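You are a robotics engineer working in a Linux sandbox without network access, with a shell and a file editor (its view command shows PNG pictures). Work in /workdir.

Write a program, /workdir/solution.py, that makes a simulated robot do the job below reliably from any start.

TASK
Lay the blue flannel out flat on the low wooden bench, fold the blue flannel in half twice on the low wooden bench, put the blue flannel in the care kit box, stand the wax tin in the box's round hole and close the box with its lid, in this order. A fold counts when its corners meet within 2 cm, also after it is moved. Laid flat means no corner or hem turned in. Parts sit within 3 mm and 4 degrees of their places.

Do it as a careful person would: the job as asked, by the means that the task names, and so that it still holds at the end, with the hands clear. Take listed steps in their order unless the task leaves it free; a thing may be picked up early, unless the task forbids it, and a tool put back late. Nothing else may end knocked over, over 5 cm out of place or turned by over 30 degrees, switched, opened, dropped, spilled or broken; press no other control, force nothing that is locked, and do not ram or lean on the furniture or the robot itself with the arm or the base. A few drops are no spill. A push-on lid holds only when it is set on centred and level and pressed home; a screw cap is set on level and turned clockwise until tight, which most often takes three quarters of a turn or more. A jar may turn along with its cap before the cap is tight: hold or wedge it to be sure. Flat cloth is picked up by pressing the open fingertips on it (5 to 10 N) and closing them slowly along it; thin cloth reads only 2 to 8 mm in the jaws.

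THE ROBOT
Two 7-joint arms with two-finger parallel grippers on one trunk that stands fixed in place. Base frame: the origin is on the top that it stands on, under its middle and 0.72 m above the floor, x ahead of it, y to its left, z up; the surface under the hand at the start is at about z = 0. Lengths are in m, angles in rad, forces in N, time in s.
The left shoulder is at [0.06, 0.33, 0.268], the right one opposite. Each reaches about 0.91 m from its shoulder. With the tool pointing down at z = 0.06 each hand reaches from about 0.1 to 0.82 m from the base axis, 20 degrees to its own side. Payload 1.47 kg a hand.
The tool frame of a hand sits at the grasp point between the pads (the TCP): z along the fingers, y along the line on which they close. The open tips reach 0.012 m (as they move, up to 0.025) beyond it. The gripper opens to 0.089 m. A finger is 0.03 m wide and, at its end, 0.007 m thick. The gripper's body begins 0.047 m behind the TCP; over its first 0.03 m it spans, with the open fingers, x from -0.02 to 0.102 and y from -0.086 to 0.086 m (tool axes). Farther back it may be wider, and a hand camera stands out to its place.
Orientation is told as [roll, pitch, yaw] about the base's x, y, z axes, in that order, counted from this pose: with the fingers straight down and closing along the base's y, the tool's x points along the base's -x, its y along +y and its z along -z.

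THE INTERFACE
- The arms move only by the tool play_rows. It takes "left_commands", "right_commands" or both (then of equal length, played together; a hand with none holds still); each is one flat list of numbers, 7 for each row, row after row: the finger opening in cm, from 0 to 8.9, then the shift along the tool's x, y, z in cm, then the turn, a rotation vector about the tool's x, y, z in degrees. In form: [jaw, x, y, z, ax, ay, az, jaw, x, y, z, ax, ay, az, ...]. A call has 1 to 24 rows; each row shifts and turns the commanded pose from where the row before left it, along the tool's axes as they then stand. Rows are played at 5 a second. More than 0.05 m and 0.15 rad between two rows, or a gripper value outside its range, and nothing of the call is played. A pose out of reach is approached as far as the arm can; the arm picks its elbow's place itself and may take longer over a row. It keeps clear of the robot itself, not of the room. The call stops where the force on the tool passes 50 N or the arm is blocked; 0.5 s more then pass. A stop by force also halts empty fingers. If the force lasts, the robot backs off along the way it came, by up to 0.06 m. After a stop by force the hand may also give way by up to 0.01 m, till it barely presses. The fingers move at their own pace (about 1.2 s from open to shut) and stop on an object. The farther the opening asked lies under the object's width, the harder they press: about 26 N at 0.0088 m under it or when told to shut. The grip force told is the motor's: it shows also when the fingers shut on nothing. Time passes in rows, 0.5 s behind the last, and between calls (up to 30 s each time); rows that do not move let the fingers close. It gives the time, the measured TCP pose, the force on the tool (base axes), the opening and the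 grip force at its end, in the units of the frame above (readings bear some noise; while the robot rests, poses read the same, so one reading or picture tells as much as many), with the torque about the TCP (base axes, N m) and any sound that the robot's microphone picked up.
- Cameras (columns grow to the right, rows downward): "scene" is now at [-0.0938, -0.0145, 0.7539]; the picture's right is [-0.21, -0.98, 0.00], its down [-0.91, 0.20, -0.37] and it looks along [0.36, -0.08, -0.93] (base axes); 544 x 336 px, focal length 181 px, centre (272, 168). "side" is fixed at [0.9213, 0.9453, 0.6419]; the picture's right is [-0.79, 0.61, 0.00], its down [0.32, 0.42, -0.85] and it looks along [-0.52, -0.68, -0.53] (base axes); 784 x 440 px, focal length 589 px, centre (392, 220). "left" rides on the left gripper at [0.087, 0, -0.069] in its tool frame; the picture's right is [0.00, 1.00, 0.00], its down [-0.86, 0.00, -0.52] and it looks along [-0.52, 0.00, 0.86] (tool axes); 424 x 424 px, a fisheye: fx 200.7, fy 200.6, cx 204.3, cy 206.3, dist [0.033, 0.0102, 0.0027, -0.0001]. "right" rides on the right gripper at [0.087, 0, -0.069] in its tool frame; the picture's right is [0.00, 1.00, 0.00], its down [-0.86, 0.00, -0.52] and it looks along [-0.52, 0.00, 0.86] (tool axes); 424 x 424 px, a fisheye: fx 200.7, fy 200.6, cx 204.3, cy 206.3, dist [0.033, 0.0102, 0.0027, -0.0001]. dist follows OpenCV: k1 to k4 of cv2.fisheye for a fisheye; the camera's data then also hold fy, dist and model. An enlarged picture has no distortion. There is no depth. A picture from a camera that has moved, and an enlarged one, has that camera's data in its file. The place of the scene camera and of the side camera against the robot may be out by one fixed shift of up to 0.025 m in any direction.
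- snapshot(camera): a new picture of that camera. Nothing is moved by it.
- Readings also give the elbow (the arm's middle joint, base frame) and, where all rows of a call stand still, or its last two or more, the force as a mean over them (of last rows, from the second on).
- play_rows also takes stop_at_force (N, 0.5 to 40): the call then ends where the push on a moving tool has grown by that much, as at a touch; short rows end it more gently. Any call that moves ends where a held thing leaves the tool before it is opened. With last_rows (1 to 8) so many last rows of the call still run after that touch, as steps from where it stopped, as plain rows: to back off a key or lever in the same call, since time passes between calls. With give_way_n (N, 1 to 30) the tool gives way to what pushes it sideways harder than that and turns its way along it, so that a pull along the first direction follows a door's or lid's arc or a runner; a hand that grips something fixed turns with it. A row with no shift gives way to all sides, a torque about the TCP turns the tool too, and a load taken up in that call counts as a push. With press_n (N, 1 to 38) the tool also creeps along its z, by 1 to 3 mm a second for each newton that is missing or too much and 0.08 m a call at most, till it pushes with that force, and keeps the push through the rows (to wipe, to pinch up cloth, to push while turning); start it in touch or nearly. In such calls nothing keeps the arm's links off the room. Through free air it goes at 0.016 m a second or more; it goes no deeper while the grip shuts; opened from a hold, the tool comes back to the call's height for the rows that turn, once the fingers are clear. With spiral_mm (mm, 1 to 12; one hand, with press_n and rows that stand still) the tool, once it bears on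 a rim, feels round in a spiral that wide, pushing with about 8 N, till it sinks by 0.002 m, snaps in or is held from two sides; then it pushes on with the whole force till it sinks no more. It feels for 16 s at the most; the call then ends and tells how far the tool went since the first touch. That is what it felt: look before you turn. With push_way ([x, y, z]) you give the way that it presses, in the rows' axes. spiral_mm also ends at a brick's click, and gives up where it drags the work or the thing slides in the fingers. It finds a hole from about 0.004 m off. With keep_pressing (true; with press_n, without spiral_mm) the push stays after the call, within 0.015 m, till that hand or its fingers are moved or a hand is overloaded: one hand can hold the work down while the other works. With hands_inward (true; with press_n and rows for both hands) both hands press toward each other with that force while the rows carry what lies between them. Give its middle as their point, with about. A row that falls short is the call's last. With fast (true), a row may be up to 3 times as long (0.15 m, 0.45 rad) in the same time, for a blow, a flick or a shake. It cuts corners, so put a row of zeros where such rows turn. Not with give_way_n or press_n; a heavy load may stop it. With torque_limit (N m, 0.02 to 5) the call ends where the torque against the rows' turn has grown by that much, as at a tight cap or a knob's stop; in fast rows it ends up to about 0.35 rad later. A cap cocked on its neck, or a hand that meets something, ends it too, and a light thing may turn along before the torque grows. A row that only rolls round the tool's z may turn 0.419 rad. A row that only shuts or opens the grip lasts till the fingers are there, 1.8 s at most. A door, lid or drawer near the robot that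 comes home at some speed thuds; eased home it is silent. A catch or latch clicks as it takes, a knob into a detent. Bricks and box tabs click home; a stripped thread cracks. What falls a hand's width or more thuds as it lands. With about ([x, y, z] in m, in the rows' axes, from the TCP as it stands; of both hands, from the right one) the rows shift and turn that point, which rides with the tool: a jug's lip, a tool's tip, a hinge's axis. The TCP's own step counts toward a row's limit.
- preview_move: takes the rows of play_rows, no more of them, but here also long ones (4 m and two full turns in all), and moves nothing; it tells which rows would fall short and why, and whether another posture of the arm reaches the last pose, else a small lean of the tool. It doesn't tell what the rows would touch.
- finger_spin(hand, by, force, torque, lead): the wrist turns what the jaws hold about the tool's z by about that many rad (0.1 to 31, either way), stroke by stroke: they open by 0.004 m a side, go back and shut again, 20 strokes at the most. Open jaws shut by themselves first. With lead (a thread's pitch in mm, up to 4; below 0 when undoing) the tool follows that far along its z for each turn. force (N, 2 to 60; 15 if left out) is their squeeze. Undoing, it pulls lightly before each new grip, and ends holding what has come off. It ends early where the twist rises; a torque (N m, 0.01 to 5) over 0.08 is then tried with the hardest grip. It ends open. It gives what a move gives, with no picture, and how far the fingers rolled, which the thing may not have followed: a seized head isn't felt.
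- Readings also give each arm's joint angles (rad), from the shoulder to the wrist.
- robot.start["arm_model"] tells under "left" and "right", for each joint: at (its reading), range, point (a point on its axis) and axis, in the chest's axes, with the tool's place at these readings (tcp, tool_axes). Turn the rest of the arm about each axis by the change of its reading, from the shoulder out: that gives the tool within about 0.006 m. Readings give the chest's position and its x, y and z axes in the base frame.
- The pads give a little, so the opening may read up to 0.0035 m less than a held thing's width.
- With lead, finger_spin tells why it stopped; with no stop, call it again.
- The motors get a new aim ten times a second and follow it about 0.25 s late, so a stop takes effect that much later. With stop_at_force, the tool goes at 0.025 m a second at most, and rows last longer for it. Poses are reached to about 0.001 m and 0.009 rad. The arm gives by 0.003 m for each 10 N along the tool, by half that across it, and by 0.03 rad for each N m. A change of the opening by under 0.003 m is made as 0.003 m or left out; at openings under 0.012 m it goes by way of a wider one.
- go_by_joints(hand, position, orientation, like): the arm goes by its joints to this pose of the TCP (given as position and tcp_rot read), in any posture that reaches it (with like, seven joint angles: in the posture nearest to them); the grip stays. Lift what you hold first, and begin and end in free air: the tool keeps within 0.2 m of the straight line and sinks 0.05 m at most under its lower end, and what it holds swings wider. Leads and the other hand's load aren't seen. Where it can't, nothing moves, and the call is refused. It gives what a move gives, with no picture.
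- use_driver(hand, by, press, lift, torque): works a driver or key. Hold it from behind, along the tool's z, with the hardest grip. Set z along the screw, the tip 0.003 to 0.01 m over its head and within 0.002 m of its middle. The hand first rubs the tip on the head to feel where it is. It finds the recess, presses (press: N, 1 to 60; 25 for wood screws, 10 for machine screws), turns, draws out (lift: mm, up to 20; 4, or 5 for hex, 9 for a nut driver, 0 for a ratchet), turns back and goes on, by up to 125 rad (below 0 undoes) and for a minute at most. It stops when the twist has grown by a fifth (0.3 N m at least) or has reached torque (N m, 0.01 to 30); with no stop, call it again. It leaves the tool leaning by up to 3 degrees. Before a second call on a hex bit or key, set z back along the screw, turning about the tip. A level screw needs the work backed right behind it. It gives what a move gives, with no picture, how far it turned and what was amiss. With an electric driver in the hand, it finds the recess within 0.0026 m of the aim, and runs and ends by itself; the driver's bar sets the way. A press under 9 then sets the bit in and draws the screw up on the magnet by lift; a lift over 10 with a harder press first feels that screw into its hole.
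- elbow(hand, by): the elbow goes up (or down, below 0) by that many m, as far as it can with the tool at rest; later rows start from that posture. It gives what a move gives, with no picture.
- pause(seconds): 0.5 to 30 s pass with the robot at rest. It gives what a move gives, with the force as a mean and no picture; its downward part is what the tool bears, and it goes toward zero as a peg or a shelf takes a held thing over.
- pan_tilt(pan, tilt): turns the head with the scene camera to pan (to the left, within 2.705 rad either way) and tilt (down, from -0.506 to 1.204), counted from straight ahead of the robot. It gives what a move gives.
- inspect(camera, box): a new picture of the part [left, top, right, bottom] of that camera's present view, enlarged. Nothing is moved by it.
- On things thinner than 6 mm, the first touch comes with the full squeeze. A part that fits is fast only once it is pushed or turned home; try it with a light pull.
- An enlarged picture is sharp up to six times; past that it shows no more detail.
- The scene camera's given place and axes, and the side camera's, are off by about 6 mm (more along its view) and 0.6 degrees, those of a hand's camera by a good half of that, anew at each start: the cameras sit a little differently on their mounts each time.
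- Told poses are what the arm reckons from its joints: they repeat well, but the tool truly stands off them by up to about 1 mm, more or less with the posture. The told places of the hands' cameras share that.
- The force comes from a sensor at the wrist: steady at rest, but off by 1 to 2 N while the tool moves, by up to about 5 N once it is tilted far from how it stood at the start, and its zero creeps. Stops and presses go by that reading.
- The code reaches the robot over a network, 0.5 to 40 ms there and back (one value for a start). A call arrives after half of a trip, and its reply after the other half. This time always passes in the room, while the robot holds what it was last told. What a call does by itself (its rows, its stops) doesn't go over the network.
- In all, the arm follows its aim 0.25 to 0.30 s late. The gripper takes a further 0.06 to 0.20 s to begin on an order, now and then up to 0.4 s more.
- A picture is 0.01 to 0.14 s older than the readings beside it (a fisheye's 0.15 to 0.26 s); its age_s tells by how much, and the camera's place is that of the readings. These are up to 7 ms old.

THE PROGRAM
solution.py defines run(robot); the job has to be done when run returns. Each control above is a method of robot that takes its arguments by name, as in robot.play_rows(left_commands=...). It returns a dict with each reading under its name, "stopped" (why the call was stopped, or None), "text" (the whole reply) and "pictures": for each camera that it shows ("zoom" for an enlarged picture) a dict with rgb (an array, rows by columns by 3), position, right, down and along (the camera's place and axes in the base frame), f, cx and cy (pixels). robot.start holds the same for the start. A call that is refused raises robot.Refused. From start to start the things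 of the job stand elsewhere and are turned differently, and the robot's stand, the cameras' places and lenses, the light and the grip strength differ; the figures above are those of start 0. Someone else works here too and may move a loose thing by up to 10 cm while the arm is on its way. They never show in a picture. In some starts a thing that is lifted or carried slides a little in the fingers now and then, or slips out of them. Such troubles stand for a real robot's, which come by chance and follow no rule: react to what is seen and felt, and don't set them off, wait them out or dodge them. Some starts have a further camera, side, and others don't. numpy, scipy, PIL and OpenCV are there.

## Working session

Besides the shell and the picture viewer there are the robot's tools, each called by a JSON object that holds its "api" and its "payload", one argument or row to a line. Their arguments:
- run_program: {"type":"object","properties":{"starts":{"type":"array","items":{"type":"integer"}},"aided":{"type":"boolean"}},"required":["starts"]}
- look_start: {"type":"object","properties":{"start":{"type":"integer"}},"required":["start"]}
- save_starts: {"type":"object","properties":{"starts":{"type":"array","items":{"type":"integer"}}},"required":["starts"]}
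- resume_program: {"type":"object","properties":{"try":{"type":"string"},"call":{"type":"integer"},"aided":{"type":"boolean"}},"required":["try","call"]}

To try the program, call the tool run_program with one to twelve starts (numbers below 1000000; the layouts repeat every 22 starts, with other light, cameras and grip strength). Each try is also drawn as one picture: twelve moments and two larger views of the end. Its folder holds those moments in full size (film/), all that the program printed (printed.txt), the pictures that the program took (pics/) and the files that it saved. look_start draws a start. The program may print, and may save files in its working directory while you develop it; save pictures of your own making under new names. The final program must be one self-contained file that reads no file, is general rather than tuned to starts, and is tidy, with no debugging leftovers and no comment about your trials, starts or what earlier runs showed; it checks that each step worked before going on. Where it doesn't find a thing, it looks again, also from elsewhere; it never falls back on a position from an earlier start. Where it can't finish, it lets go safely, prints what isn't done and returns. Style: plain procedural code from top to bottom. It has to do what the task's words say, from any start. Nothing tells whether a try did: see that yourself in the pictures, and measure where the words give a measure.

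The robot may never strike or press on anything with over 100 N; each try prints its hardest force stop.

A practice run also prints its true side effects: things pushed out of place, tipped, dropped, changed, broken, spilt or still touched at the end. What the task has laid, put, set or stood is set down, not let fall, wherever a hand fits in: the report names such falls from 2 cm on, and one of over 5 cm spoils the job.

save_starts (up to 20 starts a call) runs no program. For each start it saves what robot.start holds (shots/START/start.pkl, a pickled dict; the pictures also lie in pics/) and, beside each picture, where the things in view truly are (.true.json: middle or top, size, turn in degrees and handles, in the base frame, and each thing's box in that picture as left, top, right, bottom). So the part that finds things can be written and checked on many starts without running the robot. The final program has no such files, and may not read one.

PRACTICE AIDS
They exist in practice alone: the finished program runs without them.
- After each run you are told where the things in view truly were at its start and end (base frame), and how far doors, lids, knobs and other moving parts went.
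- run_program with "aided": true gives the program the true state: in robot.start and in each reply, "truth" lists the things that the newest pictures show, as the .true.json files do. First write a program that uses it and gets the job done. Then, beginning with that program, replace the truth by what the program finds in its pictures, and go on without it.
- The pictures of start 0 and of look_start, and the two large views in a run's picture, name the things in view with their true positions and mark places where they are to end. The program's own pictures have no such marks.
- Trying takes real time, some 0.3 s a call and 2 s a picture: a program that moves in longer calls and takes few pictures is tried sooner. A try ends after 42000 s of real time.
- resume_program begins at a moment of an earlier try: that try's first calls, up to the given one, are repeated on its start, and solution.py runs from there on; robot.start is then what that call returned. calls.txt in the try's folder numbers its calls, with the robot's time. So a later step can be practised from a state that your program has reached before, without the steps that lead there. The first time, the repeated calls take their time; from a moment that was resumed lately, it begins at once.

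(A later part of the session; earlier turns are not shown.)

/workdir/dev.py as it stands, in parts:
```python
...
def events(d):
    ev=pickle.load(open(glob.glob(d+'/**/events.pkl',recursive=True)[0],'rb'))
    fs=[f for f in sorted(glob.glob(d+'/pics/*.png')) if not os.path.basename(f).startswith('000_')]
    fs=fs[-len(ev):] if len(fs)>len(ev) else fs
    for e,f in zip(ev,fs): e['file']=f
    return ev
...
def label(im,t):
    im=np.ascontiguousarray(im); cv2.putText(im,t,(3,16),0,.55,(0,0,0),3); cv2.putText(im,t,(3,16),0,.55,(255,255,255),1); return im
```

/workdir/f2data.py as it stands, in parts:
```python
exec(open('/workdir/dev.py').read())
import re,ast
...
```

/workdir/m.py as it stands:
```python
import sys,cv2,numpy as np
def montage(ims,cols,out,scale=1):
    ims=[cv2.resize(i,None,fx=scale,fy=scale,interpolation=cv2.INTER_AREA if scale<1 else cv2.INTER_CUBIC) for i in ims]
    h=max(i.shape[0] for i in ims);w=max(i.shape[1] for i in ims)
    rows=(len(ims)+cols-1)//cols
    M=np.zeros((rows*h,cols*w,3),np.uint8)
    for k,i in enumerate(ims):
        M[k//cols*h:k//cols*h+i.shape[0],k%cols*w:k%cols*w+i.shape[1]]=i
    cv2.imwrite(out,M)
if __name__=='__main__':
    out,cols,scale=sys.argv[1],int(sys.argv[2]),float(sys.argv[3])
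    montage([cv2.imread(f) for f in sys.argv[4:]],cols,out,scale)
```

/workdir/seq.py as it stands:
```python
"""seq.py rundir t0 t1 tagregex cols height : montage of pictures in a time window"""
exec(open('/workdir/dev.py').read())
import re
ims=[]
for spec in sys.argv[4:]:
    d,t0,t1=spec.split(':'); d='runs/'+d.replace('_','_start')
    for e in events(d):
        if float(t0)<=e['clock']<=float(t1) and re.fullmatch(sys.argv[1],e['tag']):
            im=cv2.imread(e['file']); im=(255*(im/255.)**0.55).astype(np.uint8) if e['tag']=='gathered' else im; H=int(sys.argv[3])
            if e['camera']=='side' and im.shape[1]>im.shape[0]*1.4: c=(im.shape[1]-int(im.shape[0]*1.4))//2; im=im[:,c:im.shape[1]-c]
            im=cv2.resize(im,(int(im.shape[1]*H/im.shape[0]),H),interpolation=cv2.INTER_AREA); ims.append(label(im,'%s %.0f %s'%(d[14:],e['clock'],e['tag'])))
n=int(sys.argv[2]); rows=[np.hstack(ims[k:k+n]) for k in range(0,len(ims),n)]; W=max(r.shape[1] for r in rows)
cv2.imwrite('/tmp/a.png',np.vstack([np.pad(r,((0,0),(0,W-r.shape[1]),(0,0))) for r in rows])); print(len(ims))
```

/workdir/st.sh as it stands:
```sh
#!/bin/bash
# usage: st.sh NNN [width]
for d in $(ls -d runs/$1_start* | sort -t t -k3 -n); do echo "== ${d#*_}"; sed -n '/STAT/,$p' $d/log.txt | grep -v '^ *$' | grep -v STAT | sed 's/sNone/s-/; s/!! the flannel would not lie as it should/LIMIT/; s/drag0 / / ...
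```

{"api": "run_program", "payload": {
  "starts": [1,2,3,4,5,8,9,10,11,19,13,16],
  "aided": true
}}

```text
start 1: the program ran to its end; ended at 304 s after 190 calls; force stops 0; side effects: none; picture: runs/048_start1/film.png
truly, at the start (base frame, m): blue flannel middle [0.445, 0.057, 0.017], its own corners [[0.433, -0.042, 0.017], [0.512, 0.041, 0.001], [0.443, 0.183, 0.001], [0.349, 0.013, 0.002]], 29% lying open; low wooden bench top [0.297, 0.17, 0.0], turned 45.0 degrees; care kit box inside top [0.711, 0.23, 0.005], turned 45.0 degrees; red wax tin middle [0.124, -0.018, 0.016], turned 48.0 degrees; maple box lid middle [0.24, -0.173, 0.018], turned -57.0 degrees
truly, at the end (base frame, m): blue flannel middle [0.386, 0.141, 0.01], its own corners [[0.33, 0.178, 0.001], [0.511, 0.079, 0.001], [0.538, 0.1, 0.001], [0.349, 0.297, 0.001]], 46% lying open; low wooden bench top [0.297, 0.17, 0.0], turned 45.0 degrees; care kit box inside top [0.711, 0.23, 0.005], turned 45.0 degrees; red wax tin middle [0.124, -0.018, 0.016], turned 48.0 degrees; maple box lid middle [0.24, -0.173, 0.018], turned -57.0 degrees; care kit box middle [0.686, 0.254, 0.022], turned 45.0 degrees
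k 0
real 2140

start 2: the program ran to its end; ended at 265 s after 191 calls; force stops 0; side effects: none; picture: runs/048_start2/film.png
truly, at the start (base frame, m): blue flannel middle [0.432, 0.044, 0.019], its own corners [[0.438, -0.043, 0.002], [0.503, 0.033, 0.002], [0.438, 0.136, 0.011], [0.352, -0.022, 0.003]], 28% lying open; low wooden bench top [0.297, 0.17, 0.0], turned 45.0 degrees; care kit box inside top [0.711, 0.23, 0.005], turned 45.0 degrees; red wax tin middle [0.129, -0.005, 0.016], turned 31.0 degrees; maple box lid middle [0.242, -0.192, 0.018], turned -38.0 degrees; care kit box middle [0.686, 0.254, 0.022], turned 45.0 degrees
truly, at the end (base frame, m): blue flannel middle [0.491, 0.051, 0.001], its own corners [[0.487, -0.155, 0.005], [0.697, 0.048, 0.001], [0.492, 0.255, 0.006], [0.283, 0.051, 0.002]], 99% lying open; low wooden bench top [0.297, 0.17, 0.0], turned 45.0 degrees; care kit box inside top [0.711, 0.23, 0.005], turned 45.0 degrees; red wax tin middle [0.129, -0.005, 0.016], turned 31.0 degrees; maple box lid middle [0.242, -0.192, 0.018], turned -38.0 degrees; care kit box middle [0.686, 0.254, 0.022], turned 45.0 degrees
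k 1
real 1595

start 3: the program ran to its end; ended at 254 s after 173 calls; force stops 0; side effects: none; picture: runs/048_start3/film.png
truly, at the start (base frame, m): blue flannel middle [0.4, 0.069, 0.018], its own corners [[0.364, 0.0, 0.001], [0.463, 0.044, 0.002], [0.459, 0.157, 0.008], [0.289, 0.061, 0.003]], 29% lying open; low wooden bench top [0.297, 0.17, 0.0], turned 45.0 degrees; care kit box inside top [0.711, 0.23, 0.005], turned 45.0 degrees; red wax tin middle [0.145, -0.007, 0.016], turned 48.0 degrees; maple box lid middle [0.27, -0.169, 0.018], turned 124.0 degrees
truly, at the end (base frame, m): blue flannel middle [0.37, 0.189, 0.001], its own corners [[0.379, -0.022, 0.001], [0.573, 0.197, 0.002], [0.362, 0.401, 0.001], [0.162, 0.181, 0.01]], 100% lying open; low wooden bench top [0.297, 0.17, 0.0], turned 45.0 degrees; care kit box inside top [0.711, 0.23, 0.005], turned 45.0 degrees; red wax tin middle [0.145, -0.007, 0.016], turned 48.0 degrees; maple box lid middle [0.21, -0.141, 0.018], turned 124.0 degrees; care kit box middle [0.686, 0.255, 0.022], turned 45.0 degrees
k 2
real 1450

start 4: the program ran to its end; ended at 273 s after 176 calls; force stops 0; side effects: none; picture: runs/048_start4/film.png
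truly, at the start (base frame, m): blue flannel middle [0.422, 0.048, 0.018], its own corners [[0.391, -0.03, 0.001], [0.489, 0.018, 0.002], [0.463, 0.152, 0.001], [0.304, 0.021, 0.003]], 30% lying open; low wooden bench top [0.297, 0.17, 0.0], turned 45.0 degrees; care kit box inside top [0.711, 0.23, 0.005], turned 45.0 degrees; red wax tin middle [0.112, -0.02, 0.016], turned 52.0 degrees; maple box lid middle [0.215, -0.185, 0.018], turned 138.0 degrees
truly, at the end (base frame, m): blue flannel middle [0.438, 0.043, 0.004], its own corners [[0.366, 0.119, 0.001], [0.372, 0.111, 0.001], [0.391, 0.097, 0.001], [0.37, 0.121, 0.002]], 27% lying open; low wooden bench top [0.297, 0.17, 0.0], turned 45.0 degrees; care kit box inside top [0.711, 0.23, 0.005], turned 45.0 degrees; red wax tin middle [0.112, -0.02, 0.016], turned 52.0 degrees; maple box lid middle [0.215, -0.185, 0.018], turned 138.0 degrees; care kit box middle [0.686, 0.254, 0.022], turned 45.0 degrees
k 3
real 1935

start 5: the program ran to its end; ended at 255 s after 160 calls; force stops 0; side effects: none; picture: runs/048_start5/film.png
truly, at the start (base frame, m): blue flannel middle [0.444, -0.025, 0.018], its own corners [[0.41, -0.104, 0.007], [0.509, -0.055, 0.002], [0.454, 0.104, 0.001], [0.348, -0.061, 0.003]], 28% lying open; low wooden bench top [0.262, 0.134, 0.0], turned 45.0 degrees; care kit box inside top [0.675, 0.194, 0.005], turned 45.0 degrees; red wax tin middle [0.093, -0.043, 0.016], turned 56.0 degrees; maple box lid middle [0.226, -0.195, 0.018], turned -42.0 degrees; care kit box middle [0.651, 0.219, 0.022], turned 45.0 degrees
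truly, at the end (base frame, m): blue flannel middle [0.327, 0.181, 0.008], its own corners [[0.301, 0.199, 0.001], [0.369, 0.318, 0.002], [0.395, 0.311, 0.022], [0.17, 0.139, 0.002]], 43% lying open; low wooden bench top [0.262, 0.134, 0.0], turned 45.0 degrees; care kit box inside top [0.675, 0.194, 0.005], turned 45.0 degrees; red wax tin middle [0.093, -0.043, 0.016], turned 56.0 degrees; maple box lid middle [0.226, -0.195, 0.018], turned -42.0 degrees; care kit box middle [0.651, 0.219, 0.022], turned 45.0 degrees
k 4
real 1719

start 8: the program ran to its end; ended at 273 s after 181 calls; force stops 0; side effects: none; picture: runs/048_start8/film.png
truly, at the start (base frame, m): blue flannel middle [0.428, 0.118, 0.017], its own corners [[0.395, 0.039, 0.005], [0.496, 0.082, 0.002], [0.485, 0.217, 0.001], [0.314, 0.088, 0.004]], 33% lying open; low wooden bench top [0.297, 0.17, 0.0], turned 45.0 degrees; care kit box inside top [0.711, 0.23, 0.005], turned 45.0 degrees; red wax tin middle [0.125, -0.038, 0.016], turned 53.0 degrees; maple box lid middle [0.244, -0.195, 0.018], turned -40.0 degrees; care kit box middle [0.686, 0.254, 0.022], turned 45.0 degrees
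truly, at the end (base frame, m): blue flannel middle [0.423, 0.06, 0.004], its own corners [[0.346, 0.128, 0.003], [0.349, 0.12, 0.002], [0.358, 0.128, 0.001], [0.354, 0.133, 0.004]], 27% lying open; low wooden bench top [0.297, 0.17, 0.0], turned 45.0 degrees; care kit box inside top [0.711, 0.23, 0.005], turned 45.0 degrees; red wax tin middle [0.125, -0.038, 0.016], turned 53.0 degrees; maple box lid middle [0.244, -0.195, 0.018], turned -40.0 degrees; care kit box middle [0.686, 0.254, 0.022], turned 45.0 degrees
k 5
real 1827

start 9: the program ran to its end; ended at 265 s after 177 calls; force stops 0; side effects: none; picture: runs/048_start9/film.png
truly, at the start (base frame, m): blue flannel middle [0.452, 0.018, 0.017], its own corners [[0.446, -0.073, 0.01], [0.518, 0.008, 0.001], [0.46, 0.121, 0.001], [0.353, -0.056, 0.002]], 30% lying open; low wooden bench top [0.297, 0.17, 0.0], turned 45.0 degrees; care kit box inside top [0.711, 0.23, 0.005], turned 45.0 degrees; red wax tin middle [0.13, -0.007, 0.016], turned 59.0 degrees; maple box lid middle [0.264, -0.189, 0.018], turned -18.0 degrees; care kit box middle [0.686, 0.254, 0.022], turned 45.0 degrees
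truly, at the end (base frame, m): blue flannel middle [0.425, 0.066, 0.006], its own corners [[0.356, 0.141, 0.002], [0.359, 0.136, 0.001], [0.371, 0.134, 0.001], [0.363, 0.143, 0.005]], 26% lying open; low wooden bench top [0.297, 0.17, 0.0], turned 45.0 degrees; care kit box inside top [0.711, 0.23, 0.005], turned 45.0 degrees; red wax tin middle [0.13, -0.007, 0.016], turned 59.0 degrees; maple box lid middle [0.264, -0.189, 0.018], turned -18.0 degrees; care kit box middle [0.686, 0.254, 0.022], turned 45.0 degrees
k 6
real 1871

start 10: the program ran to its end; ended at 250 s after 184 calls; force stops 0; side effects: none; picture: runs/048_start10/film.png
truly, at the start (base frame, m): blue flannel middle [0.425, 0.058, 0.017], its own corners [[0.41, -0.025, 0.001], [0.492, 0.045, 0.002], [0.458, 0.158, 0.017], [0.316, -0.005, 0.004]], 32% lying open; low wooden bench top [0.297, 0.099, 0.0], turned 45.0 degrees; care kit box inside top [0.711, 0.159, 0.005], turned 45.0 degrees; red wax tin middle [0.132, -0.084, 0.016], turned 35.0 degrees; maple box lid middle [0.3, -0.265, 0.018], turned 140.0 degrees; care kit box middle [0.686, 0.184, 0.022], turned 45.0 degrees
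truly, at the end (base frame, m): blue flannel middle [0.451, 0.035, 0.002], its own corners [[0.439, -0.167, 0.007], [0.644, 0.044, 0.001], [0.455, 0.24, 0.001], [0.249, 0.035, 0.002]], 93% lying open; low wooden bench top [0.297, 0.099, 0.0], turned 45.0 degrees; care kit box inside top [0.711, 0.159, 0.005], turned 45.0 degrees; red wax tin middle [0.132, -0.084, 0.016], turned 35.0 degrees; maple box lid middle [0.3, -0.265, 0.018], turned 140.0 degrees
k 7
real 1695

start 11: the program ran to its end; ended at 294 s after 188 calls; force stops 0; side effects: none; picture: runs/048_start11/film.png
truly, at the start (base frame, m): blue flannel middle [0.455, 0.08, 0.018], its own corners [[0.439, -0.001, 0.006], [0.512, 0.077, 0.001], [0.465, 0.193, 0.001], [0.364, 0.019, 0.004]], 30% lying open; low wooden bench top [0.297, 0.17, 0.0], turned 45.0 degrees; care kit box inside top [0.711, 0.23, 0.005], turned 45.0 degrees; red wax tin middle [0.124, -0.026, 0.016], turned 47.0 degrees; maple box lid middle [0.26, -0.179, 0.018], turned 114.0 degrees; care kit box middle [0.686, 0.254, 0.022], turned 45.0 degrees
truly, at the end (base frame, m): blue flannel middle [0.396, 0.163, 0.006], its own corners [[0.36, 0.314, 0.001], [0.471, 0.094, 0.001], [0.482, 0.106, 0.001], [0.367, 0.318, 0.01]], 46% lying open; low wooden bench top [0.297, 0.17, 0.0], turned 45.0 degrees; care kit box inside top [0.711, 0.23, 0.005], turned 45.0 degrees; red wax tin middle [0.124, -0.026, 0.016], turned 47.0 degrees; maple box lid middle [0.262, -0.185, 0.018], turned 113.0 degrees; care kit box middle [0.686, 0.254, 0.022], turned 45.0 degrees
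k 8
real 2110

start 19: the program ran to its end; ended at 284 s after 175 calls; force stops 0; side effects: none; picture: runs/048_start19/film.png
truly, at the start (base frame, m): blue flannel middle [0.397, 0.089, 0.02], its own corners [[0.34, 0.014, 0.004], [0.447, 0.05, 0.002], [0.472, 0.181, 0.001], [0.303, 0.084, 0.003]], 30% lying open; low wooden bench top [0.297, 0.17, 0.0], turned 45.0 degrees; care kit box inside top [0.711, 0.23, 0.005], turned 45.0 degrees; red wax tin middle [0.146, -0.015, 0.016], turned 47.0 degrees; maple box lid middle [0.211, -0.225, 0.018], turned 46.0 degrees
truly, at the end (base frame, m): blue flannel middle [0.712, 0.238, 0.009], its own corners [[0.611, 0.241, 0.008], [0.617, 0.239, 0.007], [0.615, 0.244, 0.007], [0.612, 0.242, 0.012]], 26% lying open; low wooden bench top [0.297, 0.17, 0.0], turned 45.0 degrees; care kit box inside top [0.711, 0.23, 0.005], turned 45.0 degrees; red wax tin middle [0.146, -0.015, 0.016], turned 47.0 degrees; maple box lid middle [0.211, -0.225, 0.018], turned 46.0 degrees; care kit box middle [0.686, 0.255, 0.022], turned 45.0 degrees
k 9
real 2068

start 13: the program ran to its end; ended at 271 s after 179 calls; force stops 0; side effects: none; picture: runs/048_start13/film.png
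truly, at the start (base frame, m): blue flannel middle [0.359, 0.099, 0.017], its own corners [[0.329, 0.005, 0.008], [0.42, 0.082, 0.002], [0.388, 0.195, 0.003], [0.251, 0.062, 0.002]], 28% lying open; low wooden bench top [0.297, 0.17, 0.0], turned 45.0 degrees; care kit box inside top [0.711, 0.23, 0.005], turned 45.0 degrees; red wax tin middle [0.126, -0.011, 0.016], turned 74.0 degrees; maple box lid middle [0.22, -0.223, 0.018], turned 43.0 degrees
truly, at the end (base frame, m): blue flannel middle [0.404, 0.028, 0.006], its own corners [[0.314, 0.079, 0.003], [0.32, 0.072, 0.002], [0.33, 0.077, 0.001], [0.318, 0.08, 0.006]], 27% lying open; low wooden bench top [0.297, 0.17, 0.0], turned 45.0 degrees; care kit box inside top [0.711, 0.23, 0.005], turned 45.0 degrees; red wax tin middle [0.126, -0.011, 0.016], turned 74.0 degrees; maple box lid middle [0.22, -0.223, 0.018], turned 43.0 degrees; care kit box middle [0.686, 0.254, 0.022], turned 45.0 degrees
k 10
real 1965

start 16: the program ran to its end; ended at 327 s after 209 calls; force stops 0; side effects: none; picture: runs/048_start16/film.png
truly, at the start (base frame, m): blue flannel middle [0.466, 0.123, 0.018], its own corners [[0.442, 0.03, 0.017], [0.528, 0.11, 0.002], [0.445, 0.237, 0.001], [0.373, 0.084, 0.002]], 25% lying open; low wooden bench top [0.297, 0.17, 0.0], turned 45.0 degrees; care kit box inside top [0.711, 0.23, 0.005], turned 45.0 degrees; red wax tin middle [0.122, -0.017, 0.016], turned 72.0 degrees; maple box lid middle [0.218, -0.18, 0.018], turned 143.0 degrees
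truly, at the end (base frame, m): blue flannel middle [0.411, 0.046, 0.004], its own corners [[0.329, 0.108, 0.002], [0.334, 0.102, 0.001], [0.349, 0.111, 0.001], [0.332, 0.111, 0.006]], 27% lying open; low wooden bench top [0.297, 0.17, 0.0], turned 45.0 degrees; care kit box inside top [0.711, 0.23, 0.005], turned 45.0 degrees; red wax tin middle [0.122, -0.017, 0.016], turned 72.0 degrees; maple box lid middle [0.218, -0.18, 0.018], turned 143.0 degrees; care kit box middle [0.686, 0.254, 0.022], turned 45.0 degrees
k 11
real 2524
```

```bash
cd /workdir; ./st.sh 048 260; python3 seq.py 'take.*|gathered' 8 240 048_1:190:400 048_4:190:400 048_9:190:400 048_19:170:400 048_13:190:400
```

```text
== start1
 31s s- a0.30 [102 116] o0.29 z60: (l2* r3)drag37 tease l2(60,50):70 tease r3(60,30):54 share0.99 
 70s s- a0.43 [131 138 207 215] o0.44 z44: (l2* r3) (60,60)z0.0 l2.9 (60,60)z-0.1 r2.6 span262 
 137s s- a0.97 D14/16 [278 289 289 293] o0.96 z15: hem0 295 lx:40/rx:30 
 158s s0 a1.00 D14/12 [288 289 295 295] o0.99 z9: diag 13 in45 pull8.3 
 178s s0 a1.01 D-1/-3 [288 294 296 298] o0.99 z7: way-51 turn-7 tip0.35 l2.9/r2.9 sym-131,-130,124,132 l2.9/r2.9 
 217s s1 a0.52 [2 6] o0.51 z10: hem l way-6 turn-45 tip0.55 
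   d10 r0.30 l3.8/r3.8 sym127,-133,-132,121 l3.8/r3.8 
 262s s- a0.28 [23] o0.27 z28: 0(9 1 z2) 1(6 -7 z1) 2(-14 2 z1) 3(-1 5 z6) askew0.0/1.1 peel171/106 skim l2.9/r2.9 span114 LIMIT
== start2
 32s s- a0.28 [ 89 100] o0.28 z64: (l2* r3)drag12 tease l2(22,24):70 tease r3(60,44):60 share0.99 
 69s s- a0.31 [90 99] o0.32 z47: (l2* r3) tease l2(48,16):70 
 96s s- a0.40 [ 96 133 196 211] o0.40 z43: (l2* r3) (54,16)z0.6 l6.3 (60,60)z-0.1 r2.8 span260 
 160s s- a0.84 [207 274 288 295] o0.83 z32: (l1* r0) (60,60)z0.5 l2.8 (60,60)z0.3 r2.4 span257 
 223s s- a0.99 D9/11 [284 286 291 295] o0.97 z10: hem0 297 lx:37/rx:37 
 245s s0 a1.00 D8/8 [291 292 292 293] o1.00 z9: diag 13 in45 pull7.1 LIMIT
== start3
 32s s- a0.30 [ 97 108] o0.29 z58: (l2* r3)drag34 tease l2(60,28):70 tease r3(60,18):70 share0.61 
 67s s- a0.35 [118 119] o0.34 z57: (l2* rx)drag206 tease l2(28,54):70 
 94s s- a0.38 [108 120 178 191] o0.36 z48: (l2* r3) (28,60)z0.3 l2.9 (38,46)z0.1 r7.9 span264 
 161s s- a0.89 D36/29 [244 263 289 292] o0.86 z24: hem0 297 lx:74/rx:20 
 184s s- a0.99 D32/29 [269 290 293 293] o0.96 z18: hem1 273 lx:0/rx:41 
 204s s- a1.00 D26/21 [278 289 291 296] o0.97 z11: hem2 296 lx:28/rx:28 
 228s s0 a1.00 D26/19 [283 289 295 297] o0.97 z9: diag 13 in45 pull10.7 LIMIT
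== start4
 32s s- a0.30 [101 109] o0.30 z57: (l2* r3) tease l2(60,50):70 
 60s s- a0.38 [107 113] o0.38 z47: (l2* r3) (60,60)z0.2 l2.3 (60,60)z0.0 r2.9 span262 
 129s s- a0.97 D20/15 [275 284 286 293] o0.95 z14: hem0 304 lx:45/rx:31 
 150s s0 a0.99 D14/14 [284 287 293 295] o0.97 z8: diag 13 in45 pull9.0 
 170s s0 a1.01 D-1/-2 [289 293 296 296] o1.00 z7: way-56 turn-15 tip0.35 l2.3/r2.9 sym-130,-132,124,132 l2.3/r2.9 
 214s s1 a0.52 [2 4] o0.52 z8: hem l way-3 turn-38 tip0.55 
   d10 r0.30 l4.1/r4.1 sym134,-131,-131,131 l4.1/r4.1 
 260s s2 a0.27 [29] o0.27 z23: 0(8 6 z1) 1(4 1 z2) 2(-16 -9 z1) 3(5 2 z17) dress5  F-0.4 LIMIT
== start5
 32s s- a0.28 [ 76 111] o0.28 z54: (l2* r3)drag36 tease r3(60,32):46 
 70s s- a0.30 [ 48 111] o0.30 z55: (l2* r3) (60,46)z-0.2 l3.2 (42,60)z0.5 r2.6 span245 
 136s s- a0.96 D27/26 [276 288 288 290] o0.95 z12: hem0 277 lx:31/rx:31 
 156s s0 a0.99 D22/20 [287 289 292 294] o0.98 z8: diag 13 in45 pull11.0 
 180s s0 a1.00 D1/0 [291 293 294 297] o1.00 z6: way-53 turn-7 tip0.35 l2.9/r2.9 sym-132,-141,119,131 l2.9/r2.9 
 221s s- a0.53 [17 32] o0.54 z15: askew0.0/0.0 peel127/246 skim l2.6/r2.6 span254 LIMIT
== start8
 34s s- a0.33 [ 95 110] o0.33 z54: (l2* r3) tease l2(60,30):58 
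 61s s- a0.37 [108 115] o0.37 z52: (l2* r3) (60,38)z0.0 l2.7 (60,60)z-0.3 r2.7 span261 
 129s s- a0.90 D30/24 [264 267 282 294] o0.88 z30: hem0 290 lx:55/rx:32 
 151s s0 a0.99 D27/24 [282 288 291 294] o0.98 z11: diag 13 in45 pull12.3 
 170s s0 a1.00 D3/-0 [289 292 293 295] o0.99 z10: way-49 turn-7 tip0.35 l3.2/r2.7 sym-131,-133,126,126 l2.7/r2.7 
 211s s1 a0.52 [6 7] o0.52 z11: hem l way3 turn-38 tip0.55 
   d13 r0.20 l4.4 l9.2/r5.6 sym129,-131,-132,125 l5.2/r3.6 
 261s s2 a0.28 [13] o0.27 z26: 0(6 2 z2) 1(3 -6 z2) 2(-5 2 z1) 3(-4 2 z9) dress5  F-0.7 LIMIT
== start9
 30s s- a0.30 [ 95 109] o0.30 z62: (l2* r3)drag25 tease l2(38,32):70 
 58s s- a0.35 [106 108] o0.36 z47: (l2* r3) (60,60)z0.6 l2.9 (60,60)z-0.1 r2.9 span257 
 130s s- a0.97 D24/17 [277 284 287 293] o0.96 z14: hem0 304 lx:21/rx:29 
 151s s0 a0.99 D17/16 [286 287 293 294] o0.98 z7: diag 13 in45 pull9.7 
 170s s0 a1.00 D-2/-1 [289 293 293 295] o0.99 z8: way-52 turn-15 tip0.35 l2.9/r2.9 sym-131,-131,125,129 l2.9/r2.9 
 210s s1 a0.52 [2 4] o0.51 z10: hem l way-6 turn-45 tip0.55 
   d10 r0.30 l4.1/r3.2 sym131,-134,-134,130 l4.1/r2.9 
 253s s2 a0.27 [17] o0.26 z21: 0(7 2 z2) 1(3 -3 z1) 2(-9 -3 z1) 3(-1 5 z6) dress5  F0.6 LIMIT
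== start10
 30s s- a0.32 [ 96 108] o0.32 z53: (l2 r3*) tease l2(60,34):70 tease r3(60,44):70 share0.51 
 66s s- a0.35 [111 114] o0.35 z49: (l2* r3) tease l2(28,38):62 
 93s s- a0.34 [110 114] o0.33 z48: (l2* r3) (34,42)z0.6 l3.2 (60,40)z-0.1 r2.7 span267 
 160s s- a0.89 D28/28 [242 286 289 291] o0.88 z32: hem0 291 lx:28/rx:6 
 181s s- a0.94 D28/30 [269 284 292 292] o0.93 z22: (l1* r0) (60,60)z0.1 l2.7 (60,60)z-0.3 r2.4 span251 LIMIT
== start11
 31s s- a0.30 [ 78 107] o0.30 z55: (l2* r3) tease l2(60,34):70 
 60s s- a0.38 [104 104] o0.39 z47: (l2* r3) (60,60)z-0.1 l2.7 (60,60)z0.4 r2.7 span245 
 131s s- a0.97 D19/18 [277 281 290 291] o0.97 z14: hem0 297 lx:42/rx:40 
 151s s0 a0.99 D16/13 [286 289 294 295] o0.99 z7: diag 13 in45 pull8.6 
 170s s0 a1.01 D3/1 [291 295 296 296] o1.00 z7: way-59 turn-15 tip0.35 l2.7/r2.7 sym-132,-130,126,130 l2.7/r2.7 
 211s s1 a0.52 [3 5] o0.52 z10: hem l way-6 turn-38 tip0.55 
   d13 r0.20 l4.0 l4.5/r2.7 sym125,-131,-132,117 l4.5/r2.7 
 258s s- a0.28 [22] o0.26 z35: 0(10 -1 z3) 1(3 -5 z2) 2(-5 -5 z1) 3(-8 10 z3) askew0.0/1.1 peel173/97 skim l2.5/r2.7 span93 LIMIT
== start13
 32s s- a0.29 [ 97 117] o0.28 z55: (l2* r3)drag38 tease l2(60,24):70 tease r3(60,44):70 share0.64 
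 65s s- a0.37 [112 124 142 208] o0.36 z55: (l2* r3) (44,56)z0.0 l3.2 (60,60)z-0.3 r2.9 span267 
 131s s- a0.96 D18/13 [274 284 290 295] o0.93 z16: hem0 306 lx:43/rx:43 
 152s s0 a1.00 D21/20 [288 289 293 294] o0.99 z7: diag 13 in45 pull10.8 
 170s s0 a1.00 D0/-2 [291 293 294 294] o0.99 z7: way-54 turn-7 tip0.35 l2.9/r2.9 sym-132,-130,127,129 l2.9/r2.9 
 210s s1 a0.52 [2 5] o0.51 z12: hem l way13 turn-22 tip0.55 
   d13 r0.20 l5.6/r3.6 sym133,-133,-134,128 l5.6/r3.6 
 258s s2 a0.27 [17] o0.26 z19: 0(7 4 z3) 1(2 -4 z2) 2(-9 -1 z1) 3(0 1 z7) dress5  F0.0 LIMIT
== start16
 32s s- a0.25 [ 89 118] o0.25 z54: (l2* r3)drag62 tease l2(24,58):70 tease r3(60,50):70 share0.84 refused 
 70s s- a0.41 [105 126 198 202] o0.41 z44: (l2* r3) (60,58)z0.1 l2.7 (60,60)z0.0 r2.7 span262 
 145s s- a0.96 D19/24 [277 284 288 288] o0.96 z15: hem0 290 lx:29/rx:42 
 166s s0 a1.00 D12/12 [286 288 295 296] o0.98 z8: diag 13 in45 pull8.4 
 185s s0 a1.01 D-1/-0 [289 294 296 296] o1.00 z8: way-53 turn-15 tip0.35 l2.7/r2.7 sym-131,-130,126,129 l2.7/r2.7 
 224s s1 a0.52 [3 4] o0.51 z9: hem l way7 turn-30 tip0.55 
   d13 r0.20 l3.3 l3.3/r3.6 sym132,-130,-129,131 
   d13 r0.20 l3.3 l4.5/r5.7 sym134,-129,-128,134 l4.5/r3.9 
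 313s s2 a0.27 [20] o0.27 z15: 0(7 1 z2) 1(3 -6 z1) 2(-13 1 z2) 3(4 3 z6) dress5  F-0.2 LIMIT
== start19
 34s s- a0.29 [ 79 113] o0.30 z62: (l2* r3)drag32 (60,60)z0.3 l2.7 (60,58)z-0.2 r2.3 span257 
 102s s- a0.97 D20/19 [276 286 286 292] o0.95 z15: hem0 303 lx:42/rx:42 
 124s s0 a1.00 D21/20 [288 289 295 296] o0.99 z7: diag 13 in45 pull11.0 
 144s s0 a1.00 D-1/-3 [290 291 294 295] o0.98 z6: way-53 turn-7 tip0.35 l2.7/r2.7 sym-131,-130,127,131 l2.7/r2.7 
 184s s1 a0.52 [1 6] o0.51 z10: hem l way14 turn-22 tip0.55 
   d10 r0.30 l4.0/r4.4 sym135,-132,-131,130 l4.0/r4.0 
 232s s2 a0.27 [18] o0.27 z23: 0(7 2 z2) 1(4 -6 z1) 2(-11 4 z2) 3(-0 -1 z10) dress5  F0.3 
 245s s2 a0.27 [18] o0.27 z23: 0(7 2 z2) 1(4 -6 z1) 2(-11 3 z2) 3(0 1 z7) l8.8 l6.1 l3.6 
 271s s2 a0.26 [7] o0.26 z25: 0(3 2 z8) 1(0 -4 z7) 2(-3 2 z7) 3(-1 -1 z13) dress5  F0.4 LIMIT
24
```

View /tmp/a.png

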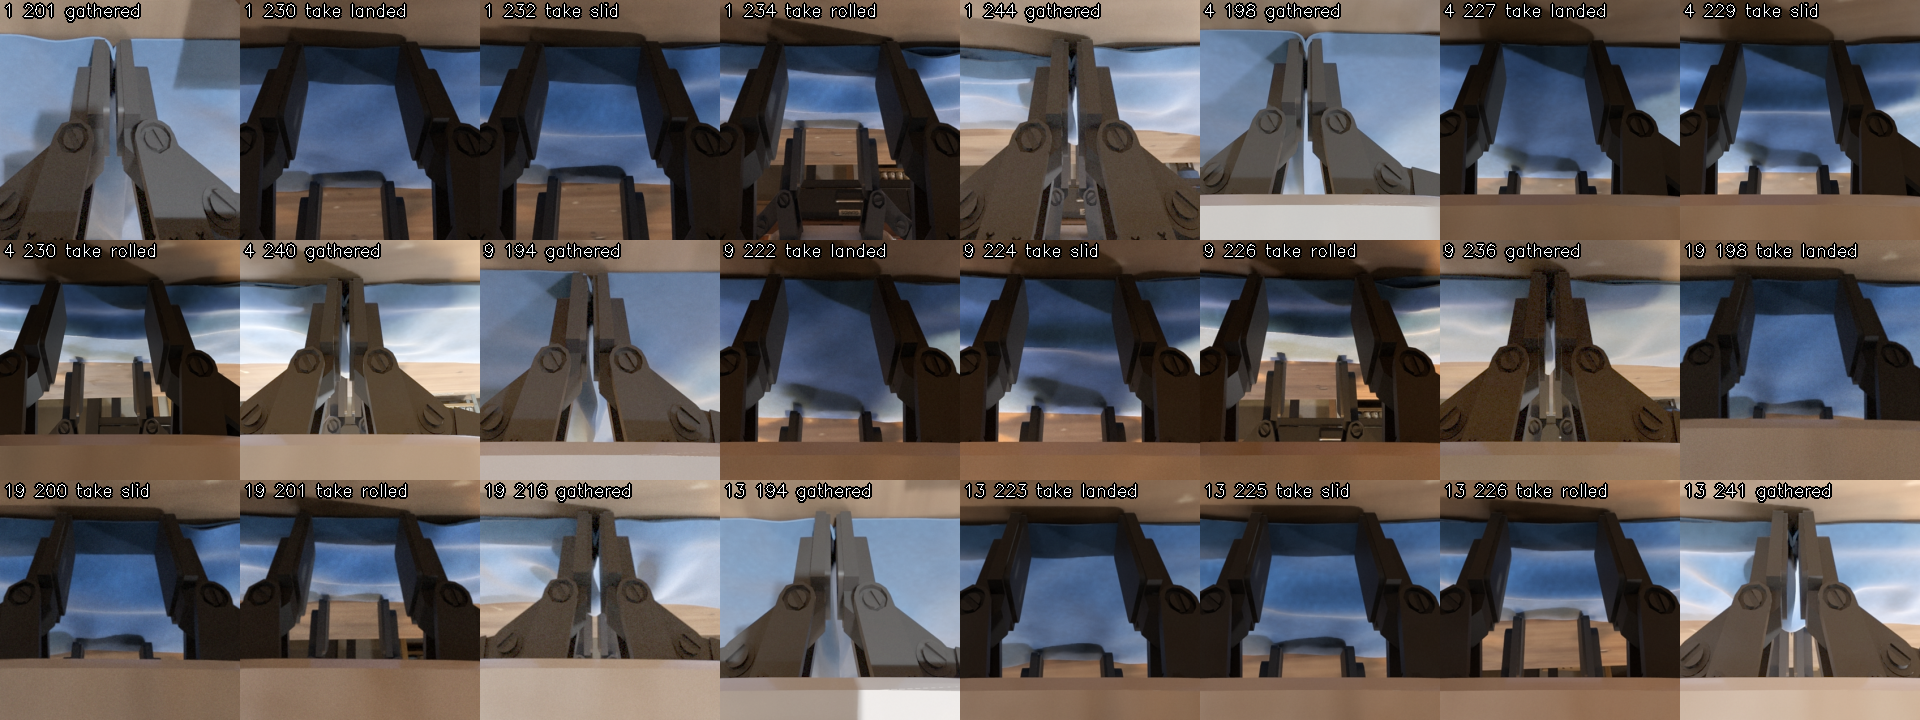

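```bash
cd /workdir; cat > takev.py <<'EOF'
exec(open('/workdir/dev.py').read())
rows=[]
for s in sys.argv[1:]:
    d='runs/'+s.replace('_','_start'); ims=[]; on=False
    for e in events(d):
        on=on or e['tag'].startswith('take')
        if on and (e['tag'].startswith('take') or e['tag']=='gathered') and e['tag'] not in('take back',):
            im=cv2.imread(e['file']); H=im.shape[0]; im=im[int(.06*H):int(.36*H),int(.05*H):int(.95*H)]
            im=(255*(im/max(np.percentile(im,99),1)).clip(0,1)**0.6).astype(np.uint8)
            ims.append(label(cv2.resize(im,(480,160),interpolation=cv2.INTER_AREA),'%s %s'%(s,e['tag'])))
    rows.append(np.hstack((ims+[ims[0]*0]*4)[:4]))
cv2.imwrite('/tmp/a.png',np.vstack(rows))
EOF
python3 takev.py 048_1 048_4 048_9 048_19 048_13 048_8 048_11 048_16; for s in 1 4 9 19 13; do grep -E "(landed|slid|rolled) left|gathered left" runs/048_start$s/log.txt | tail -4| cut -c1-130; done
```

```text
[ 229.9  1441] landed left [ 0.3713  0.1765  0.0009 -0.889  -0.0019  0.0023  0.045 ] F [-1.7, 0.2, 9.7] w 0.0454 2.0 q [-0.372, 0.
[ 232.1  1464] slid left [ 0.3779  0.169   0.0017 -0.886  -0.001   0.0044  0.045 ] F [-0.2, 0.6, 1.7] w 0.0448 0.1 q [-0.351, 0.10
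[ 233.5  1479] rolled left [ 0.3808  0.1671  0.0031 -0.8844 -0.2407 -0.1859  0.045 ] F [0.8, -1.4, 4.1] w 0.0448 0.5 q [-0.611, 0.
[ 243.6  1623] gathered left [ 0.3788  0.1692  0.0044 -0.8926 -0.2353 -0.1846  0.    ] F [0.5, 1.1, 6.4] w 0.0038 26.0 q [-0.616, 
[ 226.9  1538] landed left [ 0.3791  0.1493  0.0008 -0.968   0.0022  0.0039  0.045 ] F [-2.3, 0.1, 8.8] w 0.0452 1.3 q [-0.222, 0.
[ 229.1  1567] slid left [ 0.3838  0.1408  0.0015 -0.97   -0.0011  0.0016  0.045 ] F [-0.7, 0.6, 3.2] w 0.0447 0.2 q [-0.201, 0.15
[ 230.4  1584] rolled left [ 0.3867  0.1394  0.003  -0.9734 -0.2529 -0.1615  0.045 ] F [-0.8, -1.1, 4.6] w 0.0447 0.2 q [-0.639, 0
[ 240.5  1731] gathered left [ 0.3852  0.141   0.0041 -0.9767 -0.2475 -0.1695  0.    ] F [-1.5, 1.0, 8.8] w 0.0041 27.7 q [-0.658,
[ 222.2  1502] landed left [ 0.3744  0.1658  0.0012 -0.89   -0.0025  0.0031  0.045 ] F [-2.3, 0.6, 10.2] w 0.0452 1.7 q [-0.295, 0
[ 224.4  1529] slid left [ 0.3801  0.1584  0.0019 -0.899  -0.0025  0.0095  0.045 ] F [-1.5, 0.5, 3.3] w 0.0444 0.1 q [-0.278, 0.12
[ 225.8  1545] rolled left [ 0.3829  0.156   0.0035 -0.8974 -0.24   -0.1803  0.045 ] F [0.5, -1.1, 5.3] w 0.0447 0.6 q [-0.62, 0.1
[ 235.7  1706] gathered left [ 0.3827  0.1587  0.0047 -0.8951 -0.2399 -0.1836  0.    ] F [1.4, 1.0, 7.9] w 0.0041 27.6 q [-0.658, 
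[ 197.7  1362] landed left [ 0.3616  0.1403  0.0011 -0.936  -0.0046  0.0028  0.045 ] F [-0.5, 0.4, 7.3] w 0.0451 0.9 q [0.108, 0.0
[ 199.9  1387] slid left [ 0.368   0.1327  0.0014 -0.941  -0.0005  0.0058  0.045 ] F [-0.1, 1.3, 2.8] w 0.0447 0.5 q [0.12, 0.108,
[ 201.3  1406] rolled left [ 0.369   0.1313  0.0035 -0.9418 -0.247  -0.1738  0.045 ] F [0.7, -0.3, 2.1] w 0.0447 0.1 q [-0.079, 0.
[ 215.7  1616] gathered left [ 0.3676  0.1324  0.0041 -0.935  -0.2374 -0.1752  0.    ] F [-2.8, -0.8, 10.9] w 0.004 6.2 q [-0.056,
[ 222.7  1521] landed left [ 0.3544  0.1385  0.0012 -0.948  -0.0012  0.0016  0.045 ] F [-1.9, 1.0, 9.4] w 0.0452 2.0 q [-0.225, 0.
[ 224.8  1545] slid left [ 0.3598  0.1287  0.0017 -0.939  -0.0041  0.0106  0.045 ] F [-0.7, 0.6, 2.9] w 0.0449 0.7 q [-0.204, 0.12
[ 226.2  1561] rolled left [ 0.3627  0.1272  0.0021 -0.953  -0.1663 -0.1182  0.045 ] F [0.4, -0.4, 3.1] w 0.0449 0.2 q [-0.339, 0.
[ 240.8  1755] gathered left [ 0.362   0.1284  0.0031 -0.9374 -0.1603 -0.1128  0.    ] F [-3.3, 1.3, 10.0] w 0.0056 4.9 q [-0.342,
```

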